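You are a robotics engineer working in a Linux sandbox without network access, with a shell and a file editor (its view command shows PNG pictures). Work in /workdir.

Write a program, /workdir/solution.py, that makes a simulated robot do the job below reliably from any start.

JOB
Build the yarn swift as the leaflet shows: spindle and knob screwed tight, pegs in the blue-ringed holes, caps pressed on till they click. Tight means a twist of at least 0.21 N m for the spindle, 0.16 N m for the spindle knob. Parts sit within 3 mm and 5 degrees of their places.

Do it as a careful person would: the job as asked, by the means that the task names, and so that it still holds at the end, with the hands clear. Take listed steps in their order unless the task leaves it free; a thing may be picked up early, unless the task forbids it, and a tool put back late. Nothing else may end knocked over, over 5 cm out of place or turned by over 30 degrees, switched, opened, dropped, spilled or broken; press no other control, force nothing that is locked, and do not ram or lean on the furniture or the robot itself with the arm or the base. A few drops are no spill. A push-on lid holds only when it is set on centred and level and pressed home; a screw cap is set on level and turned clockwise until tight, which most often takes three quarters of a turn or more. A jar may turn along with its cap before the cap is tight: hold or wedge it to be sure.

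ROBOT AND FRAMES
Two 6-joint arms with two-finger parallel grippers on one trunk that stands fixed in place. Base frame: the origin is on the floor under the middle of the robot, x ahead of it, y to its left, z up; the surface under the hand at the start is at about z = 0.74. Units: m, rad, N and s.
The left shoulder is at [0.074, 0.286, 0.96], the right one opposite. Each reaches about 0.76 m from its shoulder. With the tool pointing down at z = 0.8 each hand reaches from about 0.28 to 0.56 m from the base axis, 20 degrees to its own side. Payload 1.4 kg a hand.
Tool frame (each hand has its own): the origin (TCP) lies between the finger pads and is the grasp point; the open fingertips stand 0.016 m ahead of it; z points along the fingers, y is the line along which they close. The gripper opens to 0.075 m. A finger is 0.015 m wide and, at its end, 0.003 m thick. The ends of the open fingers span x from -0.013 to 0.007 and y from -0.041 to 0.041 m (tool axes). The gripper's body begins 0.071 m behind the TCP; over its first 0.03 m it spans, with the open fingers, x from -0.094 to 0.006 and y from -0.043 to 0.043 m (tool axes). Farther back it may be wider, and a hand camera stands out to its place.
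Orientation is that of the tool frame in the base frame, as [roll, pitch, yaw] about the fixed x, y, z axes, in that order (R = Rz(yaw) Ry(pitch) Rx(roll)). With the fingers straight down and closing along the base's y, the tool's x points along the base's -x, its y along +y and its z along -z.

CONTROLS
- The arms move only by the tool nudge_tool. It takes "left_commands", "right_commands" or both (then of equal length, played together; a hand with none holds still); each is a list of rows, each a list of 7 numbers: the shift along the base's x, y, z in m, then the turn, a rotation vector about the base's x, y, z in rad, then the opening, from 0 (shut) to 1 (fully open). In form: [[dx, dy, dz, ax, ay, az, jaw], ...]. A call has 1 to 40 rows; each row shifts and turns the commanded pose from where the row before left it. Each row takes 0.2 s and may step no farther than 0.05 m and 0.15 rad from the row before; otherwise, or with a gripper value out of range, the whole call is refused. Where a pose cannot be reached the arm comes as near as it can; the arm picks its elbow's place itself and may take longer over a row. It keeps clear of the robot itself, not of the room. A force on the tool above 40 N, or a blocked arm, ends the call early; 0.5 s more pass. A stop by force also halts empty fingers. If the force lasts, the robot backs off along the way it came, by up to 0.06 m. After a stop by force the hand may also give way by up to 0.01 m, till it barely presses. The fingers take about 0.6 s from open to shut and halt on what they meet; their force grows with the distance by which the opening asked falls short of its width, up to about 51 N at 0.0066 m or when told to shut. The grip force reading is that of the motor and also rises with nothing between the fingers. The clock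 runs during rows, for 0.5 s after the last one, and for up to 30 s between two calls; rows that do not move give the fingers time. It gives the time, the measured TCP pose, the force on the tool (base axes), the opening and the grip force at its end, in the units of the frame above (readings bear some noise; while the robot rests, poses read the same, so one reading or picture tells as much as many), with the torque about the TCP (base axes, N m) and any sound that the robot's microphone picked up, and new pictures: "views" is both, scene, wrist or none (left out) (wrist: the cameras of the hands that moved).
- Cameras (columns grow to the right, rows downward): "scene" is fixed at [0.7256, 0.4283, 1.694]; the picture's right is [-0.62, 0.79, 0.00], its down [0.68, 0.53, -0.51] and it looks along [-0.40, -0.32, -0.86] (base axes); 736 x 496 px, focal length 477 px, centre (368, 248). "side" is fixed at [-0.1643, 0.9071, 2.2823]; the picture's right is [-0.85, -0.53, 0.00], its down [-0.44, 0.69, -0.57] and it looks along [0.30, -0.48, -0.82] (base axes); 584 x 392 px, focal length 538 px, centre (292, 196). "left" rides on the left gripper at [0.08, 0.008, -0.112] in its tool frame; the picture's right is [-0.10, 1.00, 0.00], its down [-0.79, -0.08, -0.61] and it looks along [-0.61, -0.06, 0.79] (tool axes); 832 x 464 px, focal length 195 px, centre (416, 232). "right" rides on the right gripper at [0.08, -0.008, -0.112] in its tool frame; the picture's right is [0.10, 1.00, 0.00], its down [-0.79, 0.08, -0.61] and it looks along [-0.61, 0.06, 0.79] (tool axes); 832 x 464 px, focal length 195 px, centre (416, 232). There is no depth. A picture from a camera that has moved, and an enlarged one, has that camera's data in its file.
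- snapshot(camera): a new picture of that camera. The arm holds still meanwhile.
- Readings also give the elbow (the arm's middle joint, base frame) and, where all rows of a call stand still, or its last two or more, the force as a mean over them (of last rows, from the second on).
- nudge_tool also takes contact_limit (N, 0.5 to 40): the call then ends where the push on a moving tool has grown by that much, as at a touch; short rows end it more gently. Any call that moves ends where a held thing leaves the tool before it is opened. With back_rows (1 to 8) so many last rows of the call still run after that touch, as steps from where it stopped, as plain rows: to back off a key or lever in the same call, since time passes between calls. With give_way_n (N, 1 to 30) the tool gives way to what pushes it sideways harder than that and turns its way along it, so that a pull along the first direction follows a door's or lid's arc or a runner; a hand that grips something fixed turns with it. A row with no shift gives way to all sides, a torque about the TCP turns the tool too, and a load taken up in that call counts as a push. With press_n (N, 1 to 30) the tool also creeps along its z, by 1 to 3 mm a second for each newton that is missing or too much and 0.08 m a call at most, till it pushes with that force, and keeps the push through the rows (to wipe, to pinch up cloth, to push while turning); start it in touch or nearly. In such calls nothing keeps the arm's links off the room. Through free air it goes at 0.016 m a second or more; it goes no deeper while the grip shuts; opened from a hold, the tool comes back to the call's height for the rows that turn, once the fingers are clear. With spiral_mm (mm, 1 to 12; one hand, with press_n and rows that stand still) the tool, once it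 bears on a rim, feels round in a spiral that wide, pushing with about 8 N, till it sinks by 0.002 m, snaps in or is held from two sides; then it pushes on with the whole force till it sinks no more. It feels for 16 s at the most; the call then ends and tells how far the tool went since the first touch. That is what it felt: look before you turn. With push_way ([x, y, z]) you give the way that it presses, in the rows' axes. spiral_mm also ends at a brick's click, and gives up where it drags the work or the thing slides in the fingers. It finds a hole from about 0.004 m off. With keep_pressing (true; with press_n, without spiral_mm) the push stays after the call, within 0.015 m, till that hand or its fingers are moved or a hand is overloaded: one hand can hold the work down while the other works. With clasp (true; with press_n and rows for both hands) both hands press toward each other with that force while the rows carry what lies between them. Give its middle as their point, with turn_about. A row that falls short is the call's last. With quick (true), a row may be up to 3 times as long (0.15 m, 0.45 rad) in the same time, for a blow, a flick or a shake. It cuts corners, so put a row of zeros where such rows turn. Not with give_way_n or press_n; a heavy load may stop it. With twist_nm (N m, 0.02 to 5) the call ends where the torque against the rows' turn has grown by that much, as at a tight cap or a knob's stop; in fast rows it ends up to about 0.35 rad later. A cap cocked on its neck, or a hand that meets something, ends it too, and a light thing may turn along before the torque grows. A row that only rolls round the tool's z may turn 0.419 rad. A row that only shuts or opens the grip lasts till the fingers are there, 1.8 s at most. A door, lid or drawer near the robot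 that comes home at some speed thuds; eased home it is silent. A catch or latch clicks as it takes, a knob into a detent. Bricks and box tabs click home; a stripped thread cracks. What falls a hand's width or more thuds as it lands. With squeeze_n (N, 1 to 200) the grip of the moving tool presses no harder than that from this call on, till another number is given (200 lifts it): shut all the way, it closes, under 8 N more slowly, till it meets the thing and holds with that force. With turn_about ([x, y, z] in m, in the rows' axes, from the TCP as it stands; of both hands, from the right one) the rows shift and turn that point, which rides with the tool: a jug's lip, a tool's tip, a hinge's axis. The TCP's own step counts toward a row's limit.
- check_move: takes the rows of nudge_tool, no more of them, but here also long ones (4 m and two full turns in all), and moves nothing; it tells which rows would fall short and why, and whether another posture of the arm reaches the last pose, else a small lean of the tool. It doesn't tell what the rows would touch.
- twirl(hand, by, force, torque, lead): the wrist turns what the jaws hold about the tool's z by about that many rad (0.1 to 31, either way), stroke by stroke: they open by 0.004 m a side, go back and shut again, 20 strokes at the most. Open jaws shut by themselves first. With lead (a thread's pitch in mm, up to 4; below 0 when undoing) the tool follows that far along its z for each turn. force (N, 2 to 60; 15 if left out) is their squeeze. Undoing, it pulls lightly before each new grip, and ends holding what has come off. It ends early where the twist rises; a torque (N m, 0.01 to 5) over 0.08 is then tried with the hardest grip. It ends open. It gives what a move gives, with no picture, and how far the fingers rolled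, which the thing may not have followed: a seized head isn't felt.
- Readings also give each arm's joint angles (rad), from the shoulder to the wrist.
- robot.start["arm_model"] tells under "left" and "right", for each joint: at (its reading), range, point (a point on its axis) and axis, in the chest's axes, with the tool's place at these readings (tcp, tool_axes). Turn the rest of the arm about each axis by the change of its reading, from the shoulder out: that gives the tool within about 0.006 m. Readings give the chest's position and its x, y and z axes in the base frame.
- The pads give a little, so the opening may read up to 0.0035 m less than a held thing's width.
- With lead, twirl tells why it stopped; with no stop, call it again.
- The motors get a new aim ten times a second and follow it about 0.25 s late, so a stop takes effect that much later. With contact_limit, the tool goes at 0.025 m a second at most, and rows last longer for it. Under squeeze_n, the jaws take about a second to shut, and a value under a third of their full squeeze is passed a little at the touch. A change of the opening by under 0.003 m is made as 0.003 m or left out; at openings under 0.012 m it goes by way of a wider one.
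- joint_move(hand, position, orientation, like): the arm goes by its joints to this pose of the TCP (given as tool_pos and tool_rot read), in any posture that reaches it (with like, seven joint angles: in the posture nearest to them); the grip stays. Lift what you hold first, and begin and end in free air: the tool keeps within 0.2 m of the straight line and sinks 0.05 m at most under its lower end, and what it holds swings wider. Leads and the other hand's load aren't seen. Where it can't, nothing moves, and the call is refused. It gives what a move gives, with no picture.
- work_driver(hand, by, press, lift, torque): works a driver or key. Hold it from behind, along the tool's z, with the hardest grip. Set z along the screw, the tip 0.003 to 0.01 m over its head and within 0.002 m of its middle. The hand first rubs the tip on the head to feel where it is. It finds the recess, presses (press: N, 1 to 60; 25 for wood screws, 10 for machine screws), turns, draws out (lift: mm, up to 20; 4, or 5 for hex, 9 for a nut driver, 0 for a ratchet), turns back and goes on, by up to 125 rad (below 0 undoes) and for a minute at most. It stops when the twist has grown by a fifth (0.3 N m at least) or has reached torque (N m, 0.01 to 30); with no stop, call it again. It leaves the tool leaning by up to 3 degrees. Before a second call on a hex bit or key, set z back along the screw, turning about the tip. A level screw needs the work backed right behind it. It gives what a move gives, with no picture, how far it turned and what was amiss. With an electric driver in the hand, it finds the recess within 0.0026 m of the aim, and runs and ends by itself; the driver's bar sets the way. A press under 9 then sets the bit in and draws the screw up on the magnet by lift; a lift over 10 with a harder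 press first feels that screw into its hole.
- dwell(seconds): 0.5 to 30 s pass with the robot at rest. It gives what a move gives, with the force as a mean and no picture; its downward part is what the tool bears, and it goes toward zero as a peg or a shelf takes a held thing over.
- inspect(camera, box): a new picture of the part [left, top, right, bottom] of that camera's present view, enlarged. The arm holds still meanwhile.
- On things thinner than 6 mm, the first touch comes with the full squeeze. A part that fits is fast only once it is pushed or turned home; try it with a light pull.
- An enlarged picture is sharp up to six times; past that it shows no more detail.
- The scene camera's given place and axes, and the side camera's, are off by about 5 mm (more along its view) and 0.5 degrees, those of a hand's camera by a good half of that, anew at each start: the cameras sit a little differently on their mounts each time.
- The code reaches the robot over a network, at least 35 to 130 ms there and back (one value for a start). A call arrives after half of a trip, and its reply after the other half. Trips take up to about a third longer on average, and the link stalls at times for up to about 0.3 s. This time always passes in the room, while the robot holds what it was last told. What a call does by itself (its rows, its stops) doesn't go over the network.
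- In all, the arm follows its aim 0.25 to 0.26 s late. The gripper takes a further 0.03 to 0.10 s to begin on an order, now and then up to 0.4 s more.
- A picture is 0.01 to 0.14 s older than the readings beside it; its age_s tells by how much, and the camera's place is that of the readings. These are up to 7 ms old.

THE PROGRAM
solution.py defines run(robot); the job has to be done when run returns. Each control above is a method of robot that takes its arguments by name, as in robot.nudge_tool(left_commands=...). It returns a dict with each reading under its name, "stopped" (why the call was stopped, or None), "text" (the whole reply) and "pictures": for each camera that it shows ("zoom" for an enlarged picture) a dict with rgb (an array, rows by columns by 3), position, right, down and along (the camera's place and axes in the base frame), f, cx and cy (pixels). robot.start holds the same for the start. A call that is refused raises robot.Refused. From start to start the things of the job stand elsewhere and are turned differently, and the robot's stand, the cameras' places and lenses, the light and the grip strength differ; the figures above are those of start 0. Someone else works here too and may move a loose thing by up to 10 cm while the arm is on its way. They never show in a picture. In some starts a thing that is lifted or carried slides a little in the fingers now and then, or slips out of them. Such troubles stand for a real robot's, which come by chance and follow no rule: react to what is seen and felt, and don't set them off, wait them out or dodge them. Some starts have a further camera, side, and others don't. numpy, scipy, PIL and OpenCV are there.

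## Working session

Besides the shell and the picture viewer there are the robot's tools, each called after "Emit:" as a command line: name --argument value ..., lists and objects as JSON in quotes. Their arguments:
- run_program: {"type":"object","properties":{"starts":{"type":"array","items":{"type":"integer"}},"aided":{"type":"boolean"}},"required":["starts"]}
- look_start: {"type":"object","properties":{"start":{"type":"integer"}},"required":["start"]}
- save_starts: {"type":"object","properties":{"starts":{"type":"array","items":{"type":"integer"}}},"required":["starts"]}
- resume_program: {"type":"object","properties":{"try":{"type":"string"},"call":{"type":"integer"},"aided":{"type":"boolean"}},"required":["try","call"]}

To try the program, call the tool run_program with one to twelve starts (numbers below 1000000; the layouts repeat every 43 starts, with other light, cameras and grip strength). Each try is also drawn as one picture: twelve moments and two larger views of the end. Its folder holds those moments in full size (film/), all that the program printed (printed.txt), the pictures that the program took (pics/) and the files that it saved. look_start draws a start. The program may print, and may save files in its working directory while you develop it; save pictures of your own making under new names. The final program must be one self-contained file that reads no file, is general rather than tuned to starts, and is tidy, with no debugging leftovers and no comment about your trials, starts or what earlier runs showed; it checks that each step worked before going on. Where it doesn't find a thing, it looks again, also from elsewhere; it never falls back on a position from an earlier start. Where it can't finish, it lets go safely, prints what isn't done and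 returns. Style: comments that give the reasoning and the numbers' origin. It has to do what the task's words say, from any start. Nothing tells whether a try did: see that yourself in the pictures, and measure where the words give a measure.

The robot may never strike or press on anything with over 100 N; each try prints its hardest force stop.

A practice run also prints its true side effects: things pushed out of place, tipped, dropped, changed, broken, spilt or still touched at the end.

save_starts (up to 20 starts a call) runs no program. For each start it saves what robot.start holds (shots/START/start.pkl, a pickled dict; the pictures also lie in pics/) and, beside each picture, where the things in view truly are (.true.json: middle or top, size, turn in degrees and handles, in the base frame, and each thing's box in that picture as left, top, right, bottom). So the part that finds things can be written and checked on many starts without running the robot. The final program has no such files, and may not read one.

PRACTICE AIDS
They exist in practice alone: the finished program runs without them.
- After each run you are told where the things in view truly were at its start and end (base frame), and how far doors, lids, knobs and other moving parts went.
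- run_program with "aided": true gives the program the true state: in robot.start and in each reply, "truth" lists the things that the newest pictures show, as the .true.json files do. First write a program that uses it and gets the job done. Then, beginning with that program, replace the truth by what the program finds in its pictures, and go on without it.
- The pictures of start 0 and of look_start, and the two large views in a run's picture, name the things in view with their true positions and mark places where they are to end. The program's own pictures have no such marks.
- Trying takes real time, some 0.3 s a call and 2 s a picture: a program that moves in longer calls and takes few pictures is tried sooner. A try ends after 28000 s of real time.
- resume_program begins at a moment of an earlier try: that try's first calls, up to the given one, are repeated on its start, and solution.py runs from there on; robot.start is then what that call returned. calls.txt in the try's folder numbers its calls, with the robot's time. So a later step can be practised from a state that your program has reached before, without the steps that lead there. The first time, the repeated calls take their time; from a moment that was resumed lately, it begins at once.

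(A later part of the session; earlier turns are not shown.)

```bash
cd /workdir; cat src/k_fitting.py
```

```text
# ---------------------------------------------------------------- fitting parts together

# Both threads are M8.
PITCH = 1.25 * MM


def assembly(bench, body):
    """The pale foot under this body, and all that has play on it.

    Each is put back on its seat, so that errors don't add up from look to look.
    """
    while body.parent:
        body = body.parent
    body.put(flat([*body.p[:2], TABLE_TOP], yaw_of(body.T)))
    parts = [thing for thing in bench.things if thing.rides_on(body) and thing is not body and thing.play is not None]
    for part in parts:
        if part.goal:
            part.local = pose(part.goal.local[:3, 3], part.local[:3, :3])
            if part.shape.is_round:
                set_level(part)
    return [body, *parts]


def seat_of(body, goal):
    return nearest_spin(body.shape, goal.T, body.T)


def height_over(body, goal):
    return (inv(goal.T) @ body.T)[2, 3]


def is_on(body, goal, height):
    """Whether a part sits over its goal within the 3 mm and 5 degrees allowed, and no higher than this."""
    miss = step_between(seat_of(body, goal), body.T)
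    return norm(miss[:2]) < 3 * MM and miss[2] < height and norm(miss[3:5]) < 5 * DEG


def look_at_swift(bench, arm, body, least=0.35):
    """Measure the swift, with this part of it enlarged. The base must still be there, and the part match at least so well.

    What was just let go may still wobble, so a poor look is repeated.
    """
    for _ in range(2):
        swift = assembly(bench, body)
        shares = bench.look(arm, swift, body.middle[None])
        if shares[swift[0]] > 0.35 and shares[body] >= least:
            return
    raise Lost(body if shares[swift[0]] > 0.35 else swift[0])


def review(bench, body):
    """Measure the whole swift, of which this is a part, from afar. Returns the matched shares."""
    for arm in bench.arms:
        park(bench, arm)
    swift = assembly(bench, body)
    corners = np.vstack([apply(part.T, part.shape.corners) for part in swift])
    return bench.look(bench.left if bench.right.held else bench.right, swift, corners)


def look_at_joint(bench, arm, goal):
    """Measure the held part against its goal. False if one of them matched too badly to go by."""
    swift = assembly(bench, goal.target)
    shares = look_in_hand(bench, arm, swift, np.array([goal.T[:3, 3], arm.held.p]))
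    if shares[swift[0]] < 0.35:
        raise Lost(swift[0])
    if goal.target.shape is PEG and shares[goal.target] < 0.35:
        raise Lost(goal.target)
    return min(shares[body] for body in shares if body is arm.held or goal.target.rides_on(body)) > 0.35


def line_up(bench, arm, goal, height, aside):
    """Bring the held part to this height over its goal, by looking and correcting. False if it needs a new plan."""
    body = arm.held
    for _ in range(5):
        if not look_at_joint(bench, arm, goal):
            return False
        wanted = shifted(seat_of(body, goal), Z * height + aside)
        miss = step_between(body.T, wanted)
        print(f"miss {off(body.T, wanted)}")  #dbg
        if norm(miss[:2]) > 0.025 or norm(miss[3:]) > 12 * DEG:
            return False
        if norm(miss[:2]) < 0.7 * MM and abs(miss[2]) < 2 * MM and norm(miss[3:]) < 0.8 * DEG:
            break
        # Sideways first, as long as the part is well above.
        if norm(miss[:2]) > 3 * MM and miss[2] < -5 * MM:
            arm.line(shifted(wanted, -Z * (miss[2] + 5 * MM)) @ arm.grasp, 0.3)
        arm.line(wanted @ arm.grasp, 0.3)
        if norm(miss[:2]) < 2 * MM and abs(miss[2]) < 3 * MM and norm(miss[3:]) < 2 * DEG:
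            if norm((body.p - wanted[:3, 3])[:2]) > 0.7 * MM:
                arm.line(wanted @ arm.grasp, 0.3)
            break
    return True


def lower(arm, goal, aside):
    """Let the held part down in steps, short ones where it enters, so that it bears with 5 N at most if it catches."""
    body = arm.held
    seat = shifted(seat_of(body, goal), aside)
    height = goal.entry + 0.004
    while height > goal.catch and body.p[2] - seat[2, 3] < height + 0.005:
        height = max(goal.catch, height - (0.003 if height > goal.entry - 0.003 else 0.008))
        arm.line(shifted(seat, Z * height) @ arm.grasp, 0.15, press=2 if height < goal.entry - 0.005 else 0.5)
        print(f"{height / MM:.0f}:{off(body.T, seat).split(' |')[0]})", end=" ")  #dbg


def insert(bench, arm, goal):
    """Put the held part on its goal. Where it lands on a rim, lift it and try again, ever farther to the side.

    The cross gives way by a centimetre under a part that has missed, so only a look tells whether it is in.
    """
    mark(bench, f"hover{bench.robot.n}")  #dbg
    for attempt in range(12):
        aside = rot(Z * 2.4 * attempt)[0] * 0.6 * MM * np.sqrt(max(0, attempt - 2))
        if not line_up(bench, arm, goal, goal.entry + 0.004, aside):
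            return False
        hover = arm.hand.T
        lower(arm, goal, aside)
        for press in (4, 7, None):
            if not look_at_joint(bench, arm, goal):
                break
            miss = (inv(goal.T) @ arm.held.T)[:3, 3] - Z * goal.catch
            print(f"LEFT {miss / MM}")  #dbg
            # Under a cap the peg leans in its hole, which shows badly; there the height alone tells.
            if norm(miss[:2]) > (15 if goal.target.shape is PEG else 4) * MM or miss[2] > goal.entry - goal.catch - 2.5 * MM:
                break
            if miss[2] < min(2.5 * MM, 0.4 * (goal.entry - goal.catch)):
                return True
            # A part that sticks half way has rocked the cross or is askew; it is pushed on along the hole as that now stands.
            if press:
                arm.line(shifted(seat_of(arm.held, goal), Z * goal.catch) @ arm.grasp, 0.15, press)
        arm.line(shifted(hover, Z * 0.003), 0.3)
    arm.mishaps.append(arm.q)
    return False


def set_level(body):
    body.local = pose(body.goal.local[:3, 3], swing(body.local[:3, 2], Z) @ body.local[:3, :3])


def ease(arm, goal):
    """Take the load off before letting go. With a part of the cross in hand, lead that level and toward its place.

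    Let go while it is rocked, the cross would kick against the fingers and spin.
    """
    body = goal.target
    while body.parent:
        set_level(body)
        if body.shape is PALE_ARM:
            body.local = body.local @ pose(R=rot(Z * np.clip(spun_by(body), -10 * DEG, 10 * DEG)))
        body = body.parent
    arm.line(shifted(seat_of(arm.held, goal), Z * goal.catch * bool(goal.twist)) @ arm.grasp, 0.15, press=0)


def build_in(body, goal):
    body.goal, body.play = goal, goal.play
    set_level(body)


def fit_part(bench, body, goal):
    """Fit a part that drops into its place, and look whether it stays there."""
    if not is_on(body, goal, 3 * MM) or any(arm.held is body for arm in bench.arms):
        arm = fetch(bench, body, goal)
        if not insert(bench, arm, goal):
            return
        ease(arm, goal)
        let_go(arm, goal.target)
        body.put(seat_of(body, goal))
        body.play = spread(0.4, 1.5, 1, 1.5)
        look_at_swift(bench, arm, body)
        print(f"SEATED? {body.name} {off(body.T, seat_of(body, goal))}")  #dbg
    # A peg's height shows badly, and the press on its cap will send it home.
    if is_on(body, goal, (6 if body.shape is PEG else 3) * MM):
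        body.attach(goal.target)
        build_in(body, goal)


def press_on(bench, cap, goal):
    """Press a cap down, ever harder, till it is heard to snap. The cross first rocks down by 9 mm.

    A hand that sinks much farther under the first, light press has slid off the peg.
    """
    arm = fetch(bench, cap, goal)
    arm.sounds, level = "", goal.T[2, 3]
    if not insert(bench, arm, goal):
        return
    seat = pose([*cap.p[:2], level - 0.009], cap.T[:3, :3])
    try:
        for more in (11, 15, 18, 21):
            arm.line(seat @ arm.grasp, 0.15, press=6)
            print(f"press {more + 6} {off(cap.T, seat)}", end=" ")  #dbg
            if cap.p[2] > seat[2, 3] - 0.01:
                arm.push(more)
            if "snap" in arm.sounds:
                break
    except Trouble:
        # Once it has snapped, the cap must be let go here: lifting it would pull the peg out.
        if "snap" not in arm.sounds:
            raise
    ease(arm, goal)
    if "snap" in arm.sounds:
        let_go(arm, goal.target)
        build_in(cap, goal)
        look_at_swift(bench, arm, goal.target)
        print(f"SEATED? cap; peg {off(goal.target.T, seat_of(goal.target, goal.target.goal))} cross {yaw_of(inv(goal.target.parent.goal.T) @ goal.target.parent.T) / DEG:.1f}")  #dbg


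def twist_of(arm):
    """The twist on a screw: the lesser of what the roll joint's spring tells, less its friction, and the reading."""
    return min((arm.aim - arm.q - friction(arm.q))[5] * STIFFNESS[5], arm.reply[arm.side + "_ft_torque"][2])


def free_stroke(bench, arm, body, goal):
    """The hand's poses, 15 degrees apart, through the longest turn that it has room for on the screw's head."""
    hold = pose(Z * (12 if body.shape is SPINDLE else 17) * MM, DOWN) @ pose(-PAD)
    poses = shifted(goal.T, Z * max(0, height_over(body, goal))) @ spins(body.shape) @ hold
    stances = Stances(arm, poses[None], 0, [width_of(body.shape, hold)], bench.obstacles(arm, [body]), 0.01, (0.006,))
    return poses[stances.stroke()]


def turn(arm, stroke, goal, far):
    """One stroke: one move if the seat is far. Near it the twist is read every 15 degrees, then every 3."""
    arm.steer([arm.joints_for(stroke[0])], press=12)
    path = [arm.joints_for(shifted(T, -Z * PITCH * i / 24)) for i, T in enumerate(stroke)]
    if far:
        arm.steer(path[1:], 0.8, press=12)
    else:
        steps, done = np.vstack([np.linspace(a, b, 5, endpoint=False) for a, b in zip(path, path[1:])]), 0
        while done + 5 < len(steps) and twist_of(arm) < goal.twist:
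            done += 5 if twist_of(arm) < 0.12 else 1
            arm.steer([steps[done]], 0.8, press=12)
            print(f"{twist_of(arm) * 100:.0f}", end=" ")  #dbg
    twist = twist_of(arm)
    print(f"twist {twist:.2f}")  #dbg
    arm.steer([arm.q], press=0)
    return twist


def tighten(bench, arm, body, goal, to_go):
    """Turn a part down its thread, stroke by stroke, till it is tight. It has at least so far to go.

    The hand bears down with 12 N all the while. That gives the feet some 0.5 N m of hold on the mat: enough
    to tighten against, and they would slip before a thread came to harm.
    """
    width, twist = 2 * body.shape.high[0], None
    for number in range(60):
        # A look is needed where the part wasn't felt or the feet may have slipped, and else at every third stroke.
        if twist is None or twist > 0.15 or number % 3 == 0:
            body.put(shifted(goal.T, Z * np.clip(height_over(body, goal), 0, goal.catch)))
            body.play = spread(0.1, 1.5, 0.1, 1)
            look_at_swift(bench, arm, body, 0.25 if twist is None else 0)
        # A twist that comes while the part is still high is a jam, not the seat.
        if twist and twist >= goal.twist and min(to_go, height_over(body, goal)) < 2 * MM:
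            print(f"TIGHT h {height_over(body, goal) / MM:.1f} to go {to_go / MM:.1f}")  #dbg
            build_in(body, goal)
            return arm.rise(0.06)
        stroke = free_stroke(bench, arm, body, goal)
        if len(stroke) < 3:
            raise Trouble(f"no room to turn the {body.name}")
        now = np.argmax(stroke[:, :3, 0] @ arm.hand.T[:3, 0])
        if not number:
            arm.line(stroke[now])
        arm.steer([arm.joints_for(T) for T in stroke[now::-1]])
        print(f"stroke {number} h {height_over(body, goal) / MM:.1f} hand {off(arm.hand.T, stroke[0]).split(' |')[0]}) yaw {yaw_of(goal.T) / DEG:.0f}", end=" ")  #dbg
        arm.jaws(0)
        twist = turn(arm, stroke, goal, to_go > 1.2 * MM) if abs(arm.width - width) < 0.005 else None
        if twist is not None and twist < goal.twist:
            advance = PITCH * (len(stroke) - 1) / 24
            to_go -= advance
            body.put(shifted(body.T, -Z * advance))
        arm.jaws(width + 0.012)
    raise Trouble(f"the {body.name} didn't become tight")


def screw_on(bench, body, goal):
    """Set a part on its thread, and tighten it with the hand that has the longer stroke there."""
    if is_on(body, goal, goal.catch + 2 * MM) and all(arm.held is not body for arm in bench.arms):
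        clear_hands(bench)
        body.attach(goal.target)
        to_go = height_over(body, goal) - 2 * MM
    else:
        arm, to_go = fetch(bench, body, goal), goal.catch
        if not insert(bench, arm, goal):
            return
        ease(arm, goal)
        let_go(arm, goal.target)
    arm, stroke = max(((arm, free_stroke(bench, arm, body, goal)) for arm in bench.arms),
                      key=lambda choice: len(choice[1]) - norm(choice[0].hand.p - body.p))
    if len(stroke) < 3:
        raise Trouble(f"no room to turn the {body.name}")
    park(bench, bench.other(arm))
    arm.opening = 2 * body.shape.high[0] + 0.012
    bench.travel(arm, arm.joints_for(backed_off(stroke[0], body.shape.high[2])))
    tighten(bench, arm, body, goal, to_go)


def spun_by(cross):
    """The turn that would bring the cross to its place."""
    return step_between(cross.T, seat_of(cross, cross.goal))[5]


def square_cross(bench, cross):
    """Look the finished swift over. If the cross has spun from its place, lead it back by a cap. True if all is well."""
    for part, share in review(bench, cross).items():
        if share < 0.35:
            raise Lost(part)
    print(f"CROSS {spun_by(cross) / DEG:.1f}")  #dbg
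    if abs(spun_by(cross)) < 1.5 * DEG:
        return True
    holds = np.array([hold for hold in grips(CAP)[0] if hold[2, 2] < -0.8])
    options = []
    for arm, cap in itertools.product(bench.arms, (thing for thing in bench.things if thing.shape is CAP)):
        # The jaws close along the cap's way round, and so keep its peg from leaning in its hole.
        poses = cap.T @ spins(CAP) @ holds[:, None]
        outward = np.abs(poses[..., :3, 1] @ unit((cap.p - cross.p) * [1, 1, 0]))
        stances = Stances(arm, poses, 6 * outward, [0.03] * len(holds), bench.obstacles(arm, [cap]), 0.04, (0.007,))
        options += [(*stances.best(hold), arm, cap) for hold in range(len(holds))]
    cost, hand, opening, arm, cap = min(options, key=lambda option: option[0])
    if cost == np.inf:
        raise Trouble("no cap can be reached to turn the cross by")
    hold = inv(cap.T) @ hand
    arm.opening = opening
    bench.travel(arm, arm.joints_for(backed_off(hand, 0.04)))
    for height in (0.02, 0):
        look_at_swift(bench, arm, cap.parent)
        arm.line(backed_off(cap.T @ hold, height))
    arm.jaws(0)
    spin = rot(Z * np.clip(spun_by(cross), -20 * DEG, 20 * DEG))
    cross.put(turned(cross.T, spin, cross.p))
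    arm.line(cap.T @ hold, 0.08, press=0)
    arm.jaws(opening)
    arm.rise(0.04)
    return False
```

```bash
cd /workdir; cat src/j_hands.py src/l_job.py
```

```text
# ---------------------------------------------------------------- taking, carrying and setting down

def examine(bench, arm, body):
    """Measure a loose part from close by. False if it isn't about where it was thought to be."""
    others = [thing for thing in bench.things if not thing.rides_on(body)]
    pictures = [bench.picture(arm.side)]
    fit(pictures, others, [arm.camera], bench.things, (10, 5, 2.5, 1.2))
    arm.learn()
    near = apply(body.T, body.shape.corners) if body.shape.is_round else body.middle[None]
    pictures += filter(None, [bench.zoom(arm.side, near, 0.02 if body.shape.is_round else 0.06)])
    share, trial = settle(pictures, body.shape, body.T, spread(8, 5, 10, 5), others)
    print(f"examine {body.name} {share:.2f} {off(trial.T, body.T)} tilt {angle(trial.axis, Z) / DEG:.0f}")  #dbg
    shot(pictures, [trial], others + [trial], "ex")  #dbg
    # Steel mirrors the mat and matches poorly, so less will do where the part lies just as was thought.
    if share < (0.35 if norm(trial.middle - body.middle) < 0.005 else 0.5):
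        return False
    body.put(trial.T)
    body.play = trial.play
    return True


def draw_back(arm):
    if norm(arm.q - PARKED * arm.mirror) > 0.05:
        arm.rise(0.05)


def seek(bench, body):
    """Find a part that has moved, with all that rides on it: in what the cameras see now, then in ever more views."""
    print("seek", body.name)  #dbg
    for arm in bench.arms:
        draw_back(arm)
    if body.goal and review(bench, body)[body] > 0.6:
        return
    before, play = body.T, body.play
    riders = [thing for thing in bench.things if thing.rides_on(body) and thing is not body]
    bench.things = [thing for thing in bench.things if not thing.rides_on(body)]
    if body.parent or not riders:
        body.goal = None
    body.attach(None)
    pictures = [bench.picture(arm.side).keep() for arm in bench.arms] + [bench.picture("scene")]
    for attempt in range(4):
        if not find_groups(bench, pictures, [[body]], attempt):
            if riders:
                body.put(nearest_spin(body.shape, body.T, before))
                body.play = play
                bench.things += riders
            return
        for arm in sorted(bench.arms, key=lambda arm: norm(arm.foot[:3, 3] - body.p)):
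            park(bench, bench.other(arm))
            pictures += other_views(bench, arm)
    bench.things += [body, *riders]
    raise Trouble(f"the {body.name} wasn't found")


def square_up(arm):
    """The pads centre and square what they hold: it can only slide between them and turn about their line."""
    body, hand = arm.held, arm.hand.T
    across, pad = hand[:3, 1], apply(hand, PAD)
    if body.shape.is_round:
        turn = swing(body.axis, body.axis - across * (across @ body.axis))
    else:
        turn = swing(max((*body.T[:3, 1:3].T, *-body.T[:3, 1:3].T), key=lambda face: face @ across), across)
    T = turned(body.T, turn, pad)
    body.put(shifted(T, across * (across @ (pad - apply(T, body.shape.solids[0].middle)))))
    axes, lever = arm.hand.local[:3, :3], body.local[:3, 3] - apply(arm.hand.local, PAD)
    carry = np.block([[axes, np.cross(axes.T, lever).T], [np.zeros((3, 3)), axes]])
    body.play = carry @ np.diag([2.5 * MM, 1 * MM, 2.5 * MM, 0.6 * DEG, 3 * DEG, 0.6 * DEG]) ** 2 @ carry.T


def look_in_hand(bench, arm, also=(), points=None):
    """Measure how the held part lies in the fingers, and where these other bodies are."""
    body = arm.held
    square_up(arm)
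    before = body.local  #dbg
    shares = bench.look(arm, [body, *also], body.middle[None] if points is None else points)
    print(f"in hand {off(body.local, before)}", end=" ")  #dbg
    return shares


def grip(bench, plan):
    """Close the fingers on the part. Returns the arm that holds it, or None if it lay otherwise than was thought."""
    body = plan.body
    arm, hand, opening = plan.first_grip()
    hold = inv(body.T) @ hand
    park(bench, bench.other(arm))
    arm.opening = opening
    bench.travel(arm, arm.joints_for(backed_off(hand, 0.05)))
    for height in (0.022, 0):
        before = body.T
        if not examine(bench, arm, body):
            # It may only show badly from here.
            arm.mishaps.append(arm.joints_for(hand))
            raise Lost(body)
        body.put(nearest_spin(body.shape, body.T, before))
        hand = body.T @ hold
        stance = plan.stances(arm, hand[None, None], 0, [hold], height + 0.02, ((opening - width_of(body.shape, hold)) / 2,))
        if norm(body.middle - apply(before, body.shape.middle)) > 0.015 or stance.best()[0] == np.inf:
            return None
        arm.line(backed_off(hand, height))
    if 1 * MM < norm(arm.hand.p - hand[:3, 3]) < 7 * MM:
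        arm.line(hand)
    print(f"at grip {off(arm.hand.T, hand)}", end=" ")  #dbg
    if norm(arm.hand.p - hand[:3, 3]) < 5 * MM:
        arm.jaws(0)
    print(f"width {arm.width / MM:.1f}")  #dbg
    if arm.opening or abs(arm.width - width_of(body.shape, hold)) > 0.005:
        arm.mishaps.append(arm.joints_for(hand))
        arm.jaws(opening)
        arm.rise(0.05)
        return None
    body.attach(arm.camera)
    arm.held = body
    square_up(arm)
    return arm


def let_go(arm, target=None):
    """Open the jaws and rise clear. The part now lies loose, or rides on the target."""
    body, side = arm.held, arm.width
    body.attach(target)
    arm.held = None
    arm.jaws(side + 0.01)
    top = apply(body.T, body.shape.corners)[:, 2].max()
    arm.rise(np.clip(top - arm.hand.p[2] + 0.03, 0.04, 0.07))


def set_down(bench, arm, hand):
    """Stand the held part on the table, with the hand at this pose."""
    body = arm.held
    bench.travel(arm, arm.joints_for(shifted(hand, Z * 0.03)))
    look_in_hand(bench, arm)
    T = hand @ inv(arm.grasp)
    if not body.shape.is_round and angle(T[:3, 2], Z) < 20 * DEG:
        hand = turned(hand, swing(T[:3, 2], Z), T[:3, 3])
    corners = np.vstack([apply(hand @ inv(arm.grasp), body.shape.corners), apply(hand, arm.hand.shape.corners) - Z * MM])
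    hand = shifted(hand, Z * (TABLE_TOP - corners[:, 2].min()))
    arm.line(shifted(hand, Z * 0.006))
    for press in (0.7, 2, 3.5):
        arm.line(hand, 0.15, press)
        if arm.hand.p[2] < hand[2, 3] + 1.5 * MM:
            break
    print(f"set down {off(arm.hand.T, hand)}")  #dbg
    let_go(arm)
    if angle(body.axis, Z) < 48 * DEG:
        body.put(pose([*body.p[:2], TABLE_TOP], swing(body.axis, Z) @ body.T[:3, :3]))


def clear_hands(bench):
    """Set down what the hands hold, and fold the arms out of the way."""
    for arm in bench.arms:
        draw_back(arm)
        if arm.held:
            set_down(bench, arm, Plan(bench, arm.held, Goal(bench.things[0], np.eye(4))).any_stop(arm))
    for arm in bench.arms:
        park(bench, arm)


def fetch(bench, body, goal):
    """Bring the part to just above its goal, from wherever it is. Returns the arm that holds it."""
    if any(arm.held not in (None, body) for arm in bench.arms):
        clear_hands(bench)
    plan = Plan(bench, body, goal)
    for _ in range(12):
        arm = next((arm for arm in bench.arms if arm.held is body), None) or grip(bench, plan)
        if arm:
            arm.rise(0.05)
            look_in_hand(bench, arm)
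            hand, at_goal = plan.next_place(arm)
            if at_goal:
                bench.travel(arm, arm.joints_for(shifted(hand, Z * (goal.entry + 0.015))))
                return arm
            set_down(bench, arm, hand)
    raise Trouble(f"the {body.name} couldn't be brought to its place")


# ---------------------------------------------------------------- the job

ARM_TURN = 45 * DEG


def choose_site(bench, foot):
    """Where to build: clear of all else, and within reach for the bars, the screws and all four pegs."""
    table = bench.things[0]
    obstacles = [thing for thing in bench.things[1:] if thing is not foot] + [bench.stand]
    layers = [(PALE_FOOT, 0, 0), (DARK_FOOT, 0, 90 * DEG), (PALE_ARM, 0.054, ARM_TURN), (DARK_ARM, 0.054, ARM_TURN + 90 * DEG)]
    holes = np.vstack([apply(flat(Z * z, yaw), BLUE_HOLES) for _, z, yaw in layers[2:]])
    # The hand must still get at the small parts from above when the cross is on.
    columns = [Body("column", PEG, pose([*thing.middle[:2], TABLE_TOP])) for thing in obstacles if thing.shape.is_round]

    def strain(T):
        def beyond(arm, points, easy):
            return (max(0, np.linalg.norm((np.atleast_2d(points) - arm.foot[:3, 3])[:, :2], axis=1).max() - easy) / 0.02) ** 2

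        # Upright, a hand reaches 0.46 m from its arm's foot, and 0.42 m all the way round; leaning by 45 degrees,
        # 0.58 m with ease. The right hand is to set all four pegs, since a peg can't well be passed on.
        return (min(beyond(bench.left, T[:3, 3], 0.46), 4) + beyond(bench.right, apply(T, holes), 0.58) / 2
                + min(beyond(bench.right, T[:3, 3], 0.43), 2 + beyond(bench.left, T[:3, 3], 0.42)))

    def crowding(T):
        ghosts = [Body("ghost", shape, T @ flat(Z * z, yaw)) for shape, z, yaw in layers]
        ghosts += [Body("ghost", PEG, T @ pose(hole)) for hole in holes]
        gap = room(ghosts, obstacles, 0.06)
        if gap < 0.008 or not all(on_mat(table, apply(bar.T, bar.shape.corners), 0.01) for bar in ghosts[:2]):
            return np.inf
        return 0.05 / gap + sum(8 * (1 - room([column], ghosts[2:], 0.05) / 0.05) ** 2 for column in columns)

    here = foot.T
    sites = [flat([*bench.random.uniform([0.3, -0.15], [0.5, 0.2]), TABLE_TOP], bench.random.uniform(0, np.pi)) for _ in range(3000)]
    # Leaving the foot where it lies saves a move, which is worth some strain.
    least, best = strain(here) + crowding(here) - 1.5 if not foot.parent and angle(foot.axis, Z) < 3 * DEG else np.inf, None
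    for T in sorted(sites, key=strain):
        if strain(T) + 0.8 > least:
            break
        least, best = min((least, best), (strain(T) + crowding(T), T), key=lambda site: site[0])
    print(f"site {least:.1f}", None if best is None else (best[:2, 3].round(3), round(yaw_of(best) / DEG)), "from", here[:2, 3].round(3))  #dbg
    return best


def lay_foot(bench, foot, goal):
    """Lay the pale foot, stud up, where the swift can be built."""
    site = choose_site(bench, foot)
    if site is not None:
        arm = fetch(bench, foot, Goal(Body("site", T=site), np.eye(4)))
        set_down(bench, arm, nearest_spin(PALE_FOOT, site, foot.T) @ arm.grasp)
        if not examine(bench, arm, foot):
            raise Lost(foot)
    if angle(foot.axis, Z) < 3 * DEG:
        foot.goal, foot.play = goal, spread(2, 0.4, 0.15, 1.5)


Step = collections.namedtuple("Step", "number name action parts goal")


def leaflet(kit):
    """The leaflet's steps. The heights follow from the parts' sizes; the twists are well over the 0.21 and 0.16 N m asked."""
    # A lapped bar can turn by a degree in its notch.
    foot, cross, lapped = kit.pale_foot, kit.pale_arm, spread(0.15, 0.1, 0.05, 0.6)
    holes = [Goal(bar, pose(hole), TENON, play=spread(0.3, 0.5, 1.5, 1)) for bar in (cross, kit.dark_arm) for hole in BLUE_HOLES]
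    return [
        Step(1, "lay the pale foot", lay_foot, [foot], Goal(foot, np.eye(4))),
        Step(2, "fit the dark foot", fit_part, [kit.dark_foot], Goal(foot, flat(Z * 0, 90 * DEG), 0.026, play=lapped)),
        Step(3, "screw the spindle on", screw_on, [kit.spindle], Goal(foot, pose(Z * 0.024), 0.014, 0.0075, twist=0.36)),
        Step(4, "fit the bush", fit_part, [kit.bush], Goal(foot, pose(Z * 0.042), 0.045)),
        Step(5, "fit the pale arm", fit_part, [cross], Goal(foot, flat(Z * 0.054, ARM_TURN), 0.033, play=spread(0.4, 0.4, 1.5, 2))),
        Step(6, "fit the dark arm", fit_part, [kit.dark_arm], Goal(cross, flat(Z * 0, 90 * DEG), 0.033, play=lapped)),
        Step(7, "screw the knob on", screw_on, [kit.knob], Goal(foot, pose(Z * 0.075), 0.012, 0.0065, twist=0.3)),
        *(Step(8, "fit a peg", fit_part, kit.pegs, hole) for hole in holes),
        *(Step(9, "press a cap on", press_on, kit.caps, Goal(peg, pose(Z * 0.109), 0.008, 0.002)) for peg in kit.pegs)]


def undone(bench, steps):
    """The steps still to do. Of like ones the farthest comes first, so that the arm needn't reach over a peg."""
    return sorted((step for step in steps if all(part.goal is not step.goal for part in step.parts)),
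                  key=lambda step: (step.number, -norm(step.goal.T[:3, 3] - bench.right.foot[:3, 3])))


def next_part(bench, parts):
    """Of the like parts not yet built in: the one that was begun with, else the one with the most room round it."""
    def freedom(part):
        return room([part], [thing for thing in bench.things[1:] if thing is not part and thing.shape is not RACK], 0.04)

    return max((part for part in parts if part.goal is None), key=lambda part: (part.parent is not None, freedom(part)))


def build(bench, kit, steps):
    """Do the first step that isn't done till none is left, finding again whatever gets lost on the way."""
    tries, missing, troubles = collections.Counter(), [], 0
    while True:
        step = next(iter(undone(bench, steps)), None)
        part, task = (next_part(bench, step.parts), step.goal) if step else (kit.pale_arm, None)
        mark(bench, f"step{len(steps) - len(undone(bench, steps))}_{tries[task]}")  #dbg
        tries[task] += 1
        if tries[task] > 15:
            raise Trouble("fifteen tries failed")
        try:
            if troubles:
                clear_hands(bench)
                # Where the same step runs into trouble twice running, the part may not lie as was thought.
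                if troubles > 1 and not missing and part.parent is None:
                    missing.append(part)
            if missing:
                seek(bench, missing[-1])
                missing.pop()
            elif step:
                # Where a step on the cross fails again and again, the cross may have spun out of the hand's sight.
                if kit.pale_arm.goal and tries[task] % 3 == 0:
                    review(bench, kit.pale_arm)
                step.action(bench, part, step.goal)
            elif square_cross(bench, kit.pale_arm):
                return
            troubles = 0
        except Lost as lost:
            body = lost.args[0]
            print("LOST", body.name)  #dbg
            for arm in bench.arms:
                if arm.held is body:
                    arm.held = None
                    body.attach(None)
            missing += [body] * (body not in missing)
        except Trouble as trouble:
            print("Starting the step anew:", trouble)
            troubles += 1


def finish(bench, steps):
    """Set down what is still in hand, fold the arms away, and tell what isn't done."""
    for _ in range(3):
        try:
            clear_hands(bench)
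            break
        except Lost:
            for arm in bench.arms:
                arm.held = None if arm.width < 0.005 else arm.held
        except Trouble as trouble:
            print("The hands aren't clear yet:", trouble)
    left = collections.Counter(step.name for step in undone(bench, steps))
    print("Not done: " + ", ".join(name + f" ({count} times)" * (count > 1) for name, count in left.items()) if left else "The swift is built.")
```

```bash
cd /workdir; cat src/e_arm.py src/g_bench.py
```

```text
# ---------------------------------------------------------------- an arm, and where it truly is

# The ways in which an arm differs from its readings, as slices of one error vector: each joint's
# zero, the pose of the arm's foot, the camera on its mount, each joint's backlash, and what is left
# over at one resting place. A Kalman filter learns them from every picture of the hand's camera.
ZEROS, FOOT, MOUNT, BACKLASH, PASSING = (slice(i, i + 6) for i in range(0, 30, 6))
ERROR_SPREAD = np.r_[np.array([1.5, 1.5, 1.5, 3, 2, 3]) * DEG, [10 * MM] * 3, [1 * DEG] * 3,
                     [1.5 * MM] * 3, [0.3 * DEG] * 3, [0.1 * DEG] * 6, [0.07 * DEG] * 6]
# Each joint is a spring (N m / rad) with dry friction. Both follow from how far the readings trail
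# the command, in free air and against the table.
STIFFNESS = np.array([80, 80, 80, 10, 10, 10])
FULL_OPENING = 0.075


def friction(q):
    """How far short of its aim each joint stops. The shoulder's friction grows with the reach that it bears."""
    return np.array([0.19, 0.35 + 0.8 * norm(forward(q)[:2, 3]), 0.3, 0.25, 0.33, 0.29]) * DEG


class Arm:
    def __init__(self, robot, side):
        self.robot, self.side = robot, side
        start = robot.start
        self.chest = pose(start["chest position"], np.array(start["chest axes"]).T)
        self.foot = self.chest @ pose([0.06, 0.3 if side == "left" else -0.3, 0])
        self.mirror = np.ones(6) if side == "left" else np.array([-1, 1, 1, 1, -1, -1])
        self.error, self.doubt = np.zeros(30), np.diag(ERROR_SPREAD ** 2)
        self.q = self.read_joints(start)
        self.mount = inv(self.foot @ forward(self.q)) @ camera_pose(start["pictures"][side])
        self.aim, self.way, self.opening = self.q.copy(), np.zeros(6), FULL_OPENING
        self.camera = Body(side + " camera")
        self.hand = Body(side + " hand", parent=self.camera)
        self.held, self.sounds, self.mishaps = None, "", []
        self.take_in(start)

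    # ---- readings

    def read_joints(self, reply):
        turn = Rotation.from_euler("xyz", reply[self.side + "_tool_rot"]).as_matrix()
        return inverse(inv(self.foot) @ pose(reply[self.side + "_tool_pos"], turn))

    def take_in(self, reply):
        q = self.read_joints(reply)
        moved, self.q, self.reply = q - self.q, q, reply
        self.way = np.clip(self.way + moved / (0.15 * DEG), -1, 1)
        keep = np.ones(30)
        keep[PASSING] = np.exp(-np.abs(moved) / (1.5 * DEG))
        self.error *= keep
        self.doubt = self.doubt * np.outer(keep, keep) + np.diag((1 - keep ** 2) * ERROR_SPREAD ** 2)
        self.doubt[ZEROS, ZEROS] += np.eye(6) * (0.05 * DEG) ** 2 * norm(moved)
        self.width = reply[self.side + "_grip_width"]
        self.sounds += "".join(line for line in reply["text"].splitlines() if line.startswith("heard"))
        self.hand.shape = hand_shape(round(self.width / MM))
        self.place_bodies()

    def true_tcp(self, q, error=None):
        error = self.error if error is None else error
        return stepped(self.foot, error[FOOT]) @ forward(q + error[ZEROS] - error[BACKLASH] * self.way + error[PASSING])

    def true_camera(self, error):
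        return self.true_tcp(self.q, error) @ stepped(self.mount, error[MOUNT])

    def place_bodies(self):
        T = self.true_camera(self.error)
        self.rates = np.array([step_between(T, self.true_camera(self.error + 1e-5 * e)) for e in np.eye(30)]).T / 1e-5
        self.camera.put(T, self.rates @ self.doubt @ self.rates.T + spread(0.1, 0.1, 0.02, 0.02))
        self.hand.put(self.true_tcp(self.q))
        self.expected = T, self.camera.cov

    def learn(self):
        """Take over what a fit has made of the camera's pose."""
        T, cov = self.expected
        gain = self.doubt @ self.rates.T @ np.linalg.inv(cov)
        self.error = self.error + gain @ step_between(T, self.camera.T)
        self.doubt = self.doubt - gain @ (cov - self.camera.cov) @ gain.T
        self.place_bodies()

    def joints_for(self, T):
        """The readings at which the TCP is truly at T."""
        error = self.error
        return inverse(inv(stepped(self.foot, error[FOOT])) @ T) - error[ZEROS] + error[BACKLASH] * self.way - error[PASSING]

    @property
    def grasp(self):
        """The hand's pose in the frame of what it holds."""
        return inv(self.held.T) @ self.hand.T

    def outline(self, q, opening=None):
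        """The hand, wrist, forearm and upper arm as bodies, at these readings."""
        hand = Body("hand", hand_shape(round((self.width if opening is None else opening) / MM)), self.true_tcp(q))
        joints = apply(stepped(self.foot, self.error[FOOT]), skeleton(q + self.error[ZEROS]))
        across = self.foot[:3, :3] @ rot(Z * (q + self.error[ZEROS])[0]) @ Y
        links = [Body("link", shape, pose(a, np.c_[np.cross(across, along), across, along]))
                 for shape, a, along in zip(LINK_SHAPES, joints, unit(np.diff(joints, axis=0)))]
        return [hand, *links[::-1]]

    # ---- moving

    def spring(self, q, force, point, torque=np.zeros(3)):
        """How far the aim must lie past q to exert this force, at this point of the tool frame, and torque."""
        T = forward(q) @ pose(point)
        rates = np.array([step_between(T, forward(q + 1e-5 * e) @ pose(point)) for e in np.eye(6)]) / 1e-5
        return rates @ np.r_[force, torque] / STIFFNESS

    def sag(self, q):
        if self.held is None:
            return np.zeros(6)
        return self.spring(q, Z * self.held.shape.weight, apply(inv(self.grasp), self.held.shape.middle))

    def send(self, aims, **options):
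        """Take the commanded pose through these joint angles, one row for each."""
        for first in range(0, len(aims), 40):
            poses = [self.foot @ forward(q) for q in [self.aim, *aims[first:first + 40]]]
            rows = [[*map(float, step_between(a, b)), self.opening / FULL_OPENING] for a, b in zip(poses, poses[1:])]
            try:
                self.take_in(self.robot.nudge_tool(**{self.side + "_commands": rows}, **options))
            except self.robot.Refused as refusal:
                raise Trouble(f"a move was refused: {refusal}") from None
            self.aim = self.q if self.reply["stopped"] else aims[first:first + 40][-1]
            if self.held and self.width < 0.005:
                raise Lost(self.held)
            if self.reply["stopped"] or ("leant on" in self.reply["text"] and not self.near_mishap()):
                self.mishaps.append(self.q)
                raise Trouble(f"the {self.side} arm met something: {self.reply['stopped'] or 'it leant on it'}")

    def near_mishap(self):
        """Whether the arm is still on its way out from its last mishap."""
        return any(norm(self.q - q) < 0.3 for q in self.mishaps[-1:])

    def run(self, path, pace):
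        """Take the aim through a path of joint angles, in rows of up to 0.04 m and 0.13 rad at full pace."""
        aims = [self.aim]
        for q in path:
            start = aims[-1]
            poses = [forward(start + (q - start) * share) for share in np.linspace(0, 1, 7)]
            steps = [step_between(a, b) for a, b in zip(poses, poses[1:])]
            count = int(6 * max(max(norm(step[:3]) / 0.04, norm(step[3:]) / 0.13) for step in steps) / pace) + 1
            aims += [start + (q - start) * (i + 1) / count for i in range(count)]
        self.send(aims[1:])

    def steer(self, path, pace=1.0, press=None):
        """Take the readings through a path: each joint is aimed past its goal by its sag and friction.

        With press, it is aimed farther still, so that the held part bears down with so many newtons.
        """
        aims, last = [], self.q
        lag = np.clip(self.aim - self.q - self.sag(self.q), -friction(self.q), friction(self.q))
        for q in path:
            share = np.clip((q - last) / (0.1 * DEG), -1, 1)
            lag = lag + np.abs(share) * (np.sign(share) * friction(q) - lag)
            aims.append(q + self.sag(q) + lag + (self.spring(q, -Z * press, self.working_point) if press else 0))
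            last = q
        self.run(aims, pace)
        if press is None:
            # What is still amiss in free air shows where the command really stands; a millimetre or two are mere scatter.
            far = norm((forward(self.q) - forward(last))[:3, 3]) > 0.006
            if far: print("AMISS", off(forward(self.q), forward(last)))  #dbg
            self.aim = self.aim + (0.8 if far else 0.2) * (self.q - last)

    @property
    def working_point(self):
        return inv(self.grasp)[:3, 3] if self.held else np.zeros(3)

    def line(self, T, pace=0.5, press=None):
        """Move the TCP straight to its true pose T."""
        step = step_between(self.hand.T, T)
        count = int(max(norm(step[:3]) / 0.02, norm(step[3:]) / 0.1)) + 1
        path = [self.joints_for(stepped(self.hand.T, step * (i + 1) / count)) for i in range(count)]
        self.steer(path, pace, press)

    def push(self, force):
        """Bear down harder by so many newtons for half a second, and ease off again.

        That is done in one call, since a call that ends with the arm so far behind its command counts as blocked.
        """
        self.run([self.aim + self.spring(self.q, -Z * force, self.working_point)] * 3 + [self.aim], 0.5)

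    def rise(self, height):
        """Lift what is held, or draw the fingers off, by as much of this height as the arm reaches."""
        for share in (1, 0.7, 0.4):
            T = shifted(self.hand.T, Z * height * share) if self.held else backed_off(self.hand.T, height * share)
            if slack(self.joints_for(T)) > -0.02:
                return self.line(T)

    def jaws(self, opening):
        self.opening = float(np.clip(opening, 0, FULL_OPENING))
        self.send([self.aim] * 2, squeeze_n=200)

    def loosen(self):
        """Slacken the grip by degrees, so that any strain goes out slowly, and leave the pads 1.5 mm off the part."""
        for squeeze in (12, 4, 1):
            self.send([self.aim], squeeze_n=squeeze)
            print(f"grip {self.reply[self.side + '_grip_force']} {self.width}", end=" ")  #dbg
        self.opening = self.width + 0.003
        self.send([self.aim] * 2)


# ---------------------------------------------------------------- looking and moving about the table

def clearance(movers, obstacle, enough):
    """The least distance between the movers and an obstacle, up to enough."""
    for mover in movers:
        if norm(mover.middle - obstacle.middle) - mover.shape.radius - obstacle.shape.radius < enough:
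            T = inv(obstacle.T) @ mover.T
            enough = obstacle.shape.gap(apply(T, mover.shape.points), enough)
            enough = mover.shape.gap(apply(inv(T), obstacle.shape.points), enough) if enough > 0 else enough
    return enough


def room(movers, obstacles, enough):
    for obstacle in obstacles:
        enough = clearance(movers, obstacle, enough)
        if enough <= 0:
            break
    return enough


class Bench:
    """The arms and all that is known of the things on the table."""

    def __init__(self, robot):
        self.robot = robot
        self.left, self.right = self.arms = Arm(robot, "left"), Arm(robot, "right")
        self.stand = Body("stand", STAND, self.left.chest)
        self.cameras = {name: Body(name, T=camera_pose(data), cov=spread(6, 6, 0.6, 0.6))
                        for name, data in robot.start["pictures"].items()} | {arm.side: arm.camera for arm in self.arms}
        self.frames = {name: Picture(data, self.cameras[name], []) for name, data in robot.start["pictures"].items()}
        self.things = []
        self.random = np.random.default_rng(0)

    def other(self, arm):
        return self.left if arm is self.right else self.right

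    def picture(self, name, box=None):
        """A new picture from a hand's camera or a fixed one, whole or of an enlarged part."""
        if box is None:
            data = self.robot.snapshot(camera=name)["pictures"][name]
        else:
            data = self.robot.inspect(camera=name, box=box)["pictures"]["zoom"]
        robot = [self.stand]
        for arm in self.arms:
            robot += arm.outline(arm.q)[:3] if arm.side == name else arm.outline(arm.q)
            if arm.side == name:
                robot[-3].attach(arm.camera)
        return Picture(data, self.cameras[name], robot)

    def obstacles(self, arm, but=()):
        return [body for body in self.things if not any(body.rides_on(gone) for gone in (arm.camera, *but))] + [self.stand]

    def zoom(self, name, points, margin):
        """An enlarged picture of the points and a margin (m) round them, or None if they are out of view."""
        wide = self.frames[name]
        pixels = wide.project(points)
        border = margin * wide.f / max(0.05, (np.mean(points, 0) - wide.camera.p) @ wide.camera.axis)
        low, high = pixels.min(0) - border, pixels.max(0) + border
        half = wide.size / 2 * np.clip(np.max((high - low) / wide.size), 1 / 6, 1)
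        centre = np.clip((low + high) / 2, half, wide.size - half)
        return self.picture(name, [int(v) for v in (*(centre - half), *(centre + half))]) if wide.holds((low + high) / 2) else None

    def astir(self, arm):
        """Whether anything moves before this hand's camera. Hue is compared, since exposure is never twice the same."""
        before = self.picture(arm.side)
        arm.send([arm.aim])
        hues = [tones_of(cv2.GaussianBlur(picture.rgb, (0, 0), 1.2))[..., 1:] for picture in (before, self.picture(arm.side))]
        print(f"astir {np.sum(np.abs(hues[1] - hues[0]).max(2) > 0.17)}", end=" ")  #dbg
        return np.sum(np.abs(hues[1] - hues[0]).max(2) > 0.17) > 25

    def share(self, matches, body):
        """The matched share of a body and what can't spin on it; 1 if too little of them is in view to tell."""
        shares, counts = np.array([match for thing, match in matches.items()
                                   if thing is body or (thing.parent is body and thing.shape is not PALE_ARM)]).T
        return shares @ counts / counts.sum() if counts.sum() > (10 if body.shape.is_round else 40) else 1.0

    def reseat(self, arm, pictures, body):
        """Try the ways in which a body may have gone far and still match in part.

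        It may pivot or slide in the fingers, the cross may spin or rock by 4 degrees, and the base may be moved
        along a foot. Another pose is taken only if it matches well, and clearly better than the present one;
        a round part has nearly the same outline in several, so most is asked there.
        """
        if body is arm.held:
            turns = sorted(range(-90, 91, 15) if body.shape.is_round else range(-24, 25, 8), key=abs)
            slides = [0] if body.shape.radius < 0.05 else [0, -0.02, 0.02]
            starts = [turned(body.T @ pose((Z if body.shape.is_round else X) * slide), rot(arm.hand.T[:3, 1] * turn * DEG), apply(arm.hand.T, PAD))
                      for turn in turns for slide in slides]
            cov = 4 * body.play
        elif body.shape is PALE_ARM:
            level, cov = flat(body.p, yaw_of(body.T)), spread(0.3, 0.3, 1, 5)
            turns = sorted([*np.outer(range(-45, 46, 9), Z), 4 * X, -4 * X, 4 * Y, -4 * Y], key=norm)
            starts = [level @ pose(R=rot(turn * DEG)) for turn in turns]
        elif body.shape is PALE_FOOT:
            starts, cov = [body.T @ pose(way * slide) for way in (X, Y) for slide in np.arange(-0.1, 0.11, 0.02)], spread(10, 0.3, 0.1, 3)
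        else:
            return
        fitted, trials = [thing for thing in self.things if thing.rides_on(body)], []
        for T in [body.T, *starts]:
            body.put(T, cov)
            shares, counts = np.array([*fit(pictures, fitted, [body], self.things, (12, 6, 3, 1.5)).values()]).T
            score = (shares - (0.7 if body.shape.is_round else 0.5)) @ counts if trials else max((shares - 0.4) @ counts, 5)
            trials.append((score, body.local))
            if (shares - 0.75) @ counts > 10:
                break
        body.local = max(trials, key=lambda trial: trial[0])[1]

    def second_view(self, arm, points):
        """The points as the scene camera or the other hand's shows them, placed by what stands round them; or None."""
        robot = [self.stand, *self.left.outline(self.left.q), *self.right.outline(self.right.q)]
        around = np.vstack([points + 0.012 * way for way in (X, -X, Y, -Y, Z, -Z)])

        def worth(name):
            frame = self.frames[name]
            rays = around - frame.camera.p
            seen = (trace(robot, frame.camera.p, unit(rays))[0] > np.linalg.norm(rays, axis=1)) & frame.holds(frame.project(around), 10)
            return seen.mean() * frame.f / norm(rays[0]) * np.sin(angle(rays[0], around[0] - arm.camera.p))

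        picture = self.zoom(max(("scene", self.other(arm).side), key=worth), points, 0.06)
        if picture:
            picture.keep().camera.cov = spread(5, 5, 0.3, 0.3)
            still = [thing for thing in self.things if thing is not arm.held]
            shares, counts = np.array([*fit([picture], still, [picture.camera], self.things, (16, 8, 4, 2)).values()]).T
            picture.camera.cov = spread(5, 5, 0.3, 0.3)
            print(f"<{max(('scene', self.other(arm).side), key=worth)[0]} {shares @ counts / (counts.sum() + 30):.2f}", end=" ")  #dbg
            return picture if shares @ counts > 0.45 * (counts.sum() + 30) else None

    def look(self, arm, at, points):
        """Measure the hand's true pose and these bodies' poses in one fit, with the points enlarged.

        Where a body matches badly, the search is widened. One camera tells a small part's distance only to some
        millimetres, so a second one is asked where parts are to meet. Returns each body's matched share.
        """
        pictures = [self.picture(arm.side), *filter(None, [self.zoom(arm.side, points, 0.03)])]
        former, shares = [body.local for body in at], dict.fromkeys(at, 1)
        for reaches in ((6, 3, 1.5, 0.8), (20, 12, 6, 3, 1.5, 0.8)):
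            arm.place_bodies()
            for body, local in zip(at, former):
                body.local = local
            for body in at:
                if shares[body] < (0.7 if body.goal and body.shape is PALE_FOOT else 0.5):
                    self.reseat(arm, pictures, body)
                body.cov = body.play
            matches = fit(pictures, self.things, [arm.camera, *at], self.things, reaches)
            shares = {body: self.share(matches, body) for body in at}
            poor = [body for body in at if shares[body] < (0.7 if body is arm.held or body.shape is PALE_FOOT else 0.55)]
            if poor or len(at) == 1: shot(pictures, self.things, self.things, "look")  #dbg
            print(" ".join(f"{b.name} {shares[b]:.2f}/{matches[b][1]}" for b in at if shares[b] < 0.7 or b is arm.held), end=" ")  #dbg
            if not poor:
                break
        if len(at) > 1 and (second := self.second_view(arm, points)):
            before = {b: b.T for b in at}  #dbg
            arm.camera.cov = arm.expected[1]
            for body in at:
                body.cov = body.play
            fit([*pictures, second], self.things, [arm.camera, second.camera, *at], self.things, (10, 5, 2.5, 1.2, 0.8))
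            if arm.held: print(off(arm.held.T, before[arm.held]).split(" |")[0] + ")>", end=" ")  #dbg
            pictures.append(second)  #dbg
        if len(at) > 1: shot(pictures, self.things, self.things, "look")  #dbg
        arm.learn()
        return shares

    def travel(self, arm, goal):
        """Bring the arm to these readings by a way that keeps it and its load 15 mm from all else, or 5 mm at a pinch."""
        obstacles = self.obstacles(arm) + self.other(arm).outline(self.other(arm).q)
        load = [(body.shape, inv(arm.hand.T) @ body.T) for body in self.things if body.rides_on(arm.camera)]
        levers = np.array([0.55, 0.55, 0.45, 0.3, 0.25, 0.25 if load else 0.13])

        def room_at(q, enough):
            movers = arm.outline(q)[:3]
            return room(movers + [Body("load", shape, movers[0].T @ T) for shape, T in load], obstacles, enough)

        def raised(q, height):
            # Where straight up is out of reach, the whole arm is lifted about its shoulder.
            above = np.clip(arm.joints_for(shifted(arm.true_tcp(q), Z * height)), LOWEST + 0.1, HIGHEST - 0.1)
            return above if slack(above) > 0 else q - np.eye(6)[1] * height / levers[1]

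        def detours():
            yield []
            for height in (0.03, 0.06, 0.1, 0.15):
                yield [raised(arm.q, height), raised(goal, height)]
            yield [raised(arm.q, 0.06), PARKED * arm.mirror, raised(goal, 0.06)]
            for _ in range(100):
                heights = self.random.uniform(0, 0.15, 3)
                between = arm.q + (goal - arm.q) * self.random.uniform(0, 1, 6) + self.random.normal(0, 0.2, 6)
                yield [raised(arm.q, heights[0]), raised(between, heights[1]), raised(goal, heights[2])]

        # Where the way begins or ends close to something, the margin starts from there and grows after 4 cm.
        ends = [(q, room_at(q, 0.015) - 2 * MM) for q in (arm.q, goal)]
        for margin, growth in ((0.015, 0.15), (0.009, 0.08), (0.005, 0.03)):
            for vias in detours():
                path = [arm.q, *vias, goal]
                steps = np.vstack([np.linspace(a, b, int(norm((b - a) * levers) / 0.015) + 2) for a, b in zip(path, path[1:])])
                margins = np.min([gap + growth * (np.linalg.norm((steps - q) * levers, axis=1) - 0.04).clip(0) for q, gap in ends], 0)
                if all(slack(q) > -0.04 for q in vias) and all(
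                        room_at(steps[i], 0.016) >= min(margins[i], margin) for i in self.random.permutation(len(steps))):
                    # The goal is given twice more, so that the arm has come to rest when it is read.
                    arm.steer(path[1:] + [goal] * 2, 0.8 if load else 1.0)
                    return
        raise Trouble(f"no free way for the {arm.side} arm")
```

```bash
cd /workdir; ls -t /tmp/*.py | head; ls runs | tail -15; cat runs/038_start9/printed.txt | cut -c1-400 | tail -40; ls runs/038_start9 | head -20
```

```text
/tmp/e.py
/tmp/main_whole.py
/tmp/t5.py
/tmp/t4.py
/tmp/t3.py
/tmp/t2.py
/tmp/main_032.py
/tmp/sub.py
/tmp/t1.py
/tmp/v.py
032_start3
032_start7
033_start0
034_start0
035_start10
035_start11
035_start14
035_start19
035_start2
035_start4
035_start5
035_start9
036_start9
037_start9
038_start9
grip 13.7 0.0293 grip 6.4 0.0295 grip 5.4 0.0298 astir 3481 cage width 0.0331 True
    moved - cap [474, 102, 919] y-120 t0 peg [474, 103, 858] y12 t0 arm [372, -7, 804] y-133 t0
    reclosed 0.0288
    moved - cap [473, 104, 919] y-131 t1 peg [474, 103, 859] y2 t1 arm [372, -7, 804] y-133 t0
grip 13.7 0.0293 grip 6.9 0.0298 grip 5.6 0.0298 astir 404 cage width 0.0305 True
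    moved - cap [474, 104, 919] y-130 t1 peg [475, 103, 859] y2 t1 arm [372, -7, 804] y-133 t0
    reclosed 0.0288
    moved - cap [473, 104, 919] y-130 t2 peg [475, 103, 858] y2 t2 arm [372, -7, 804] y-134 t0
grip 13.8 0.0293 grip 6.5 0.0298 grip 5.4 0.0298 astir 118 cage width 0.0307 True
    moved - cap [473, 104, 919] y-130 t1 peg [474, 103, 859] y2 t1 arm [372, -7, 804] y-133 t0
    reclosed 0.0288
    moved - cap [473, 104, 919] y-130 t1 peg [474, 103, 858] y2 t1 arm [372, -7, 804] y-133 t0
grip 13.4 0.0293 grip 6.4 0.0295 grip 5.4 0.0298 astir 348 cage width 0.0307 True
    moved - cap [473, 104, 919] y-130 t1 peg [474, 103, 859] y2 t1 arm [372, -7, 804] y-133 t0
    reclosed 0.0288
    moved - cap [473, 104, 919] y-130 t1 peg [474, 103, 858] y2 t1 arm [372, -7, 804] y-133 t0
grip 14.1 0.0293 grip 6.7 0.0295 grip 5.1 0.0298 astir 0 cage width 0.0307 False
astir 0 risen, waited 0
 <s 0.78 [9] 
TRIAL out5 fast (0.5 1.5 -3.7 | -0.3 0.6 0.1)
    moved - cap [477, 105, 917] y-130 t1 peg [476, 104, 856] y2 t1 arm [372, -7, 804] y-133 t1
astir 0 cage width 0.0329 False
astir 0 risen, waited 0
 <s 0.87 [10] 
TRIAL down9 fast (0.1 0.1 -6.6 | 0.2 -0.2 0.0)
    moved - cap [476, 102, 913] y-130 t0 peg [476, 103, 853] y3 t0 arm [372, -7, 805] y-133 t3
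astir 3349 cage width 0.0329 True
    moved - cap [472, 100, 919] y-135 t2 peg [473, 102, 858] y-3 t2 arm [372, -6, 804] y-133 t0
    reclosed 0.029
    moved - cap [476, 103, 918] y-131 t1 peg [476, 103, 857] y1 t1 arm [372, -6, 804] y-134 t0
grip 13.8 0.0293 grip 6.2 0.0298 grip 5.9 0.0298 astir 274 cage width 0.0307 True
    moved - cap [476, 102, 919] y-131 t0 peg [476, 102, 858] y1 t0 arm [372, -6, 804] y-134 t0
    reclosed 0.0288
    moved - cap [476, 103, 919] y-131 t0 peg [476, 102, 858] y1 t0 arm [372, -6, 804] y-134 t0
grip 14.5 0.0293 grip 6.5 0.0295 grip 5.3 0.0295 astir 27 cage width 0.0326 True
    moved - cap [476, 102, 919] y-131 t0 peg [476, 102, 858] y1 t0 arm [372, -6, 804] y-134 t0
    reclosed 0.0288
    moved - cap [476, 103, 919] y-131 t0 peg [476, 102, 858] y1 t0 arm [372, -6, 804] y-134 t0
grip 13.8 0.0293 grip 6.6 0.0295 grip 5.3 0.0298 astir 7 cage width 0.0336 False
astir 0 risen, waited 0
calls.txt
film
film.png
hover762.pkl
pics
printed.txt
s001_look.jpg
s002_look.jpg
s003_look.jpg
s004_look.jpg
s005_look.jpg
s006_look.jpg
s007_look.jpg
s008_look.jpg
s009_look.jpg
s010_look.jpg
solution.py
```

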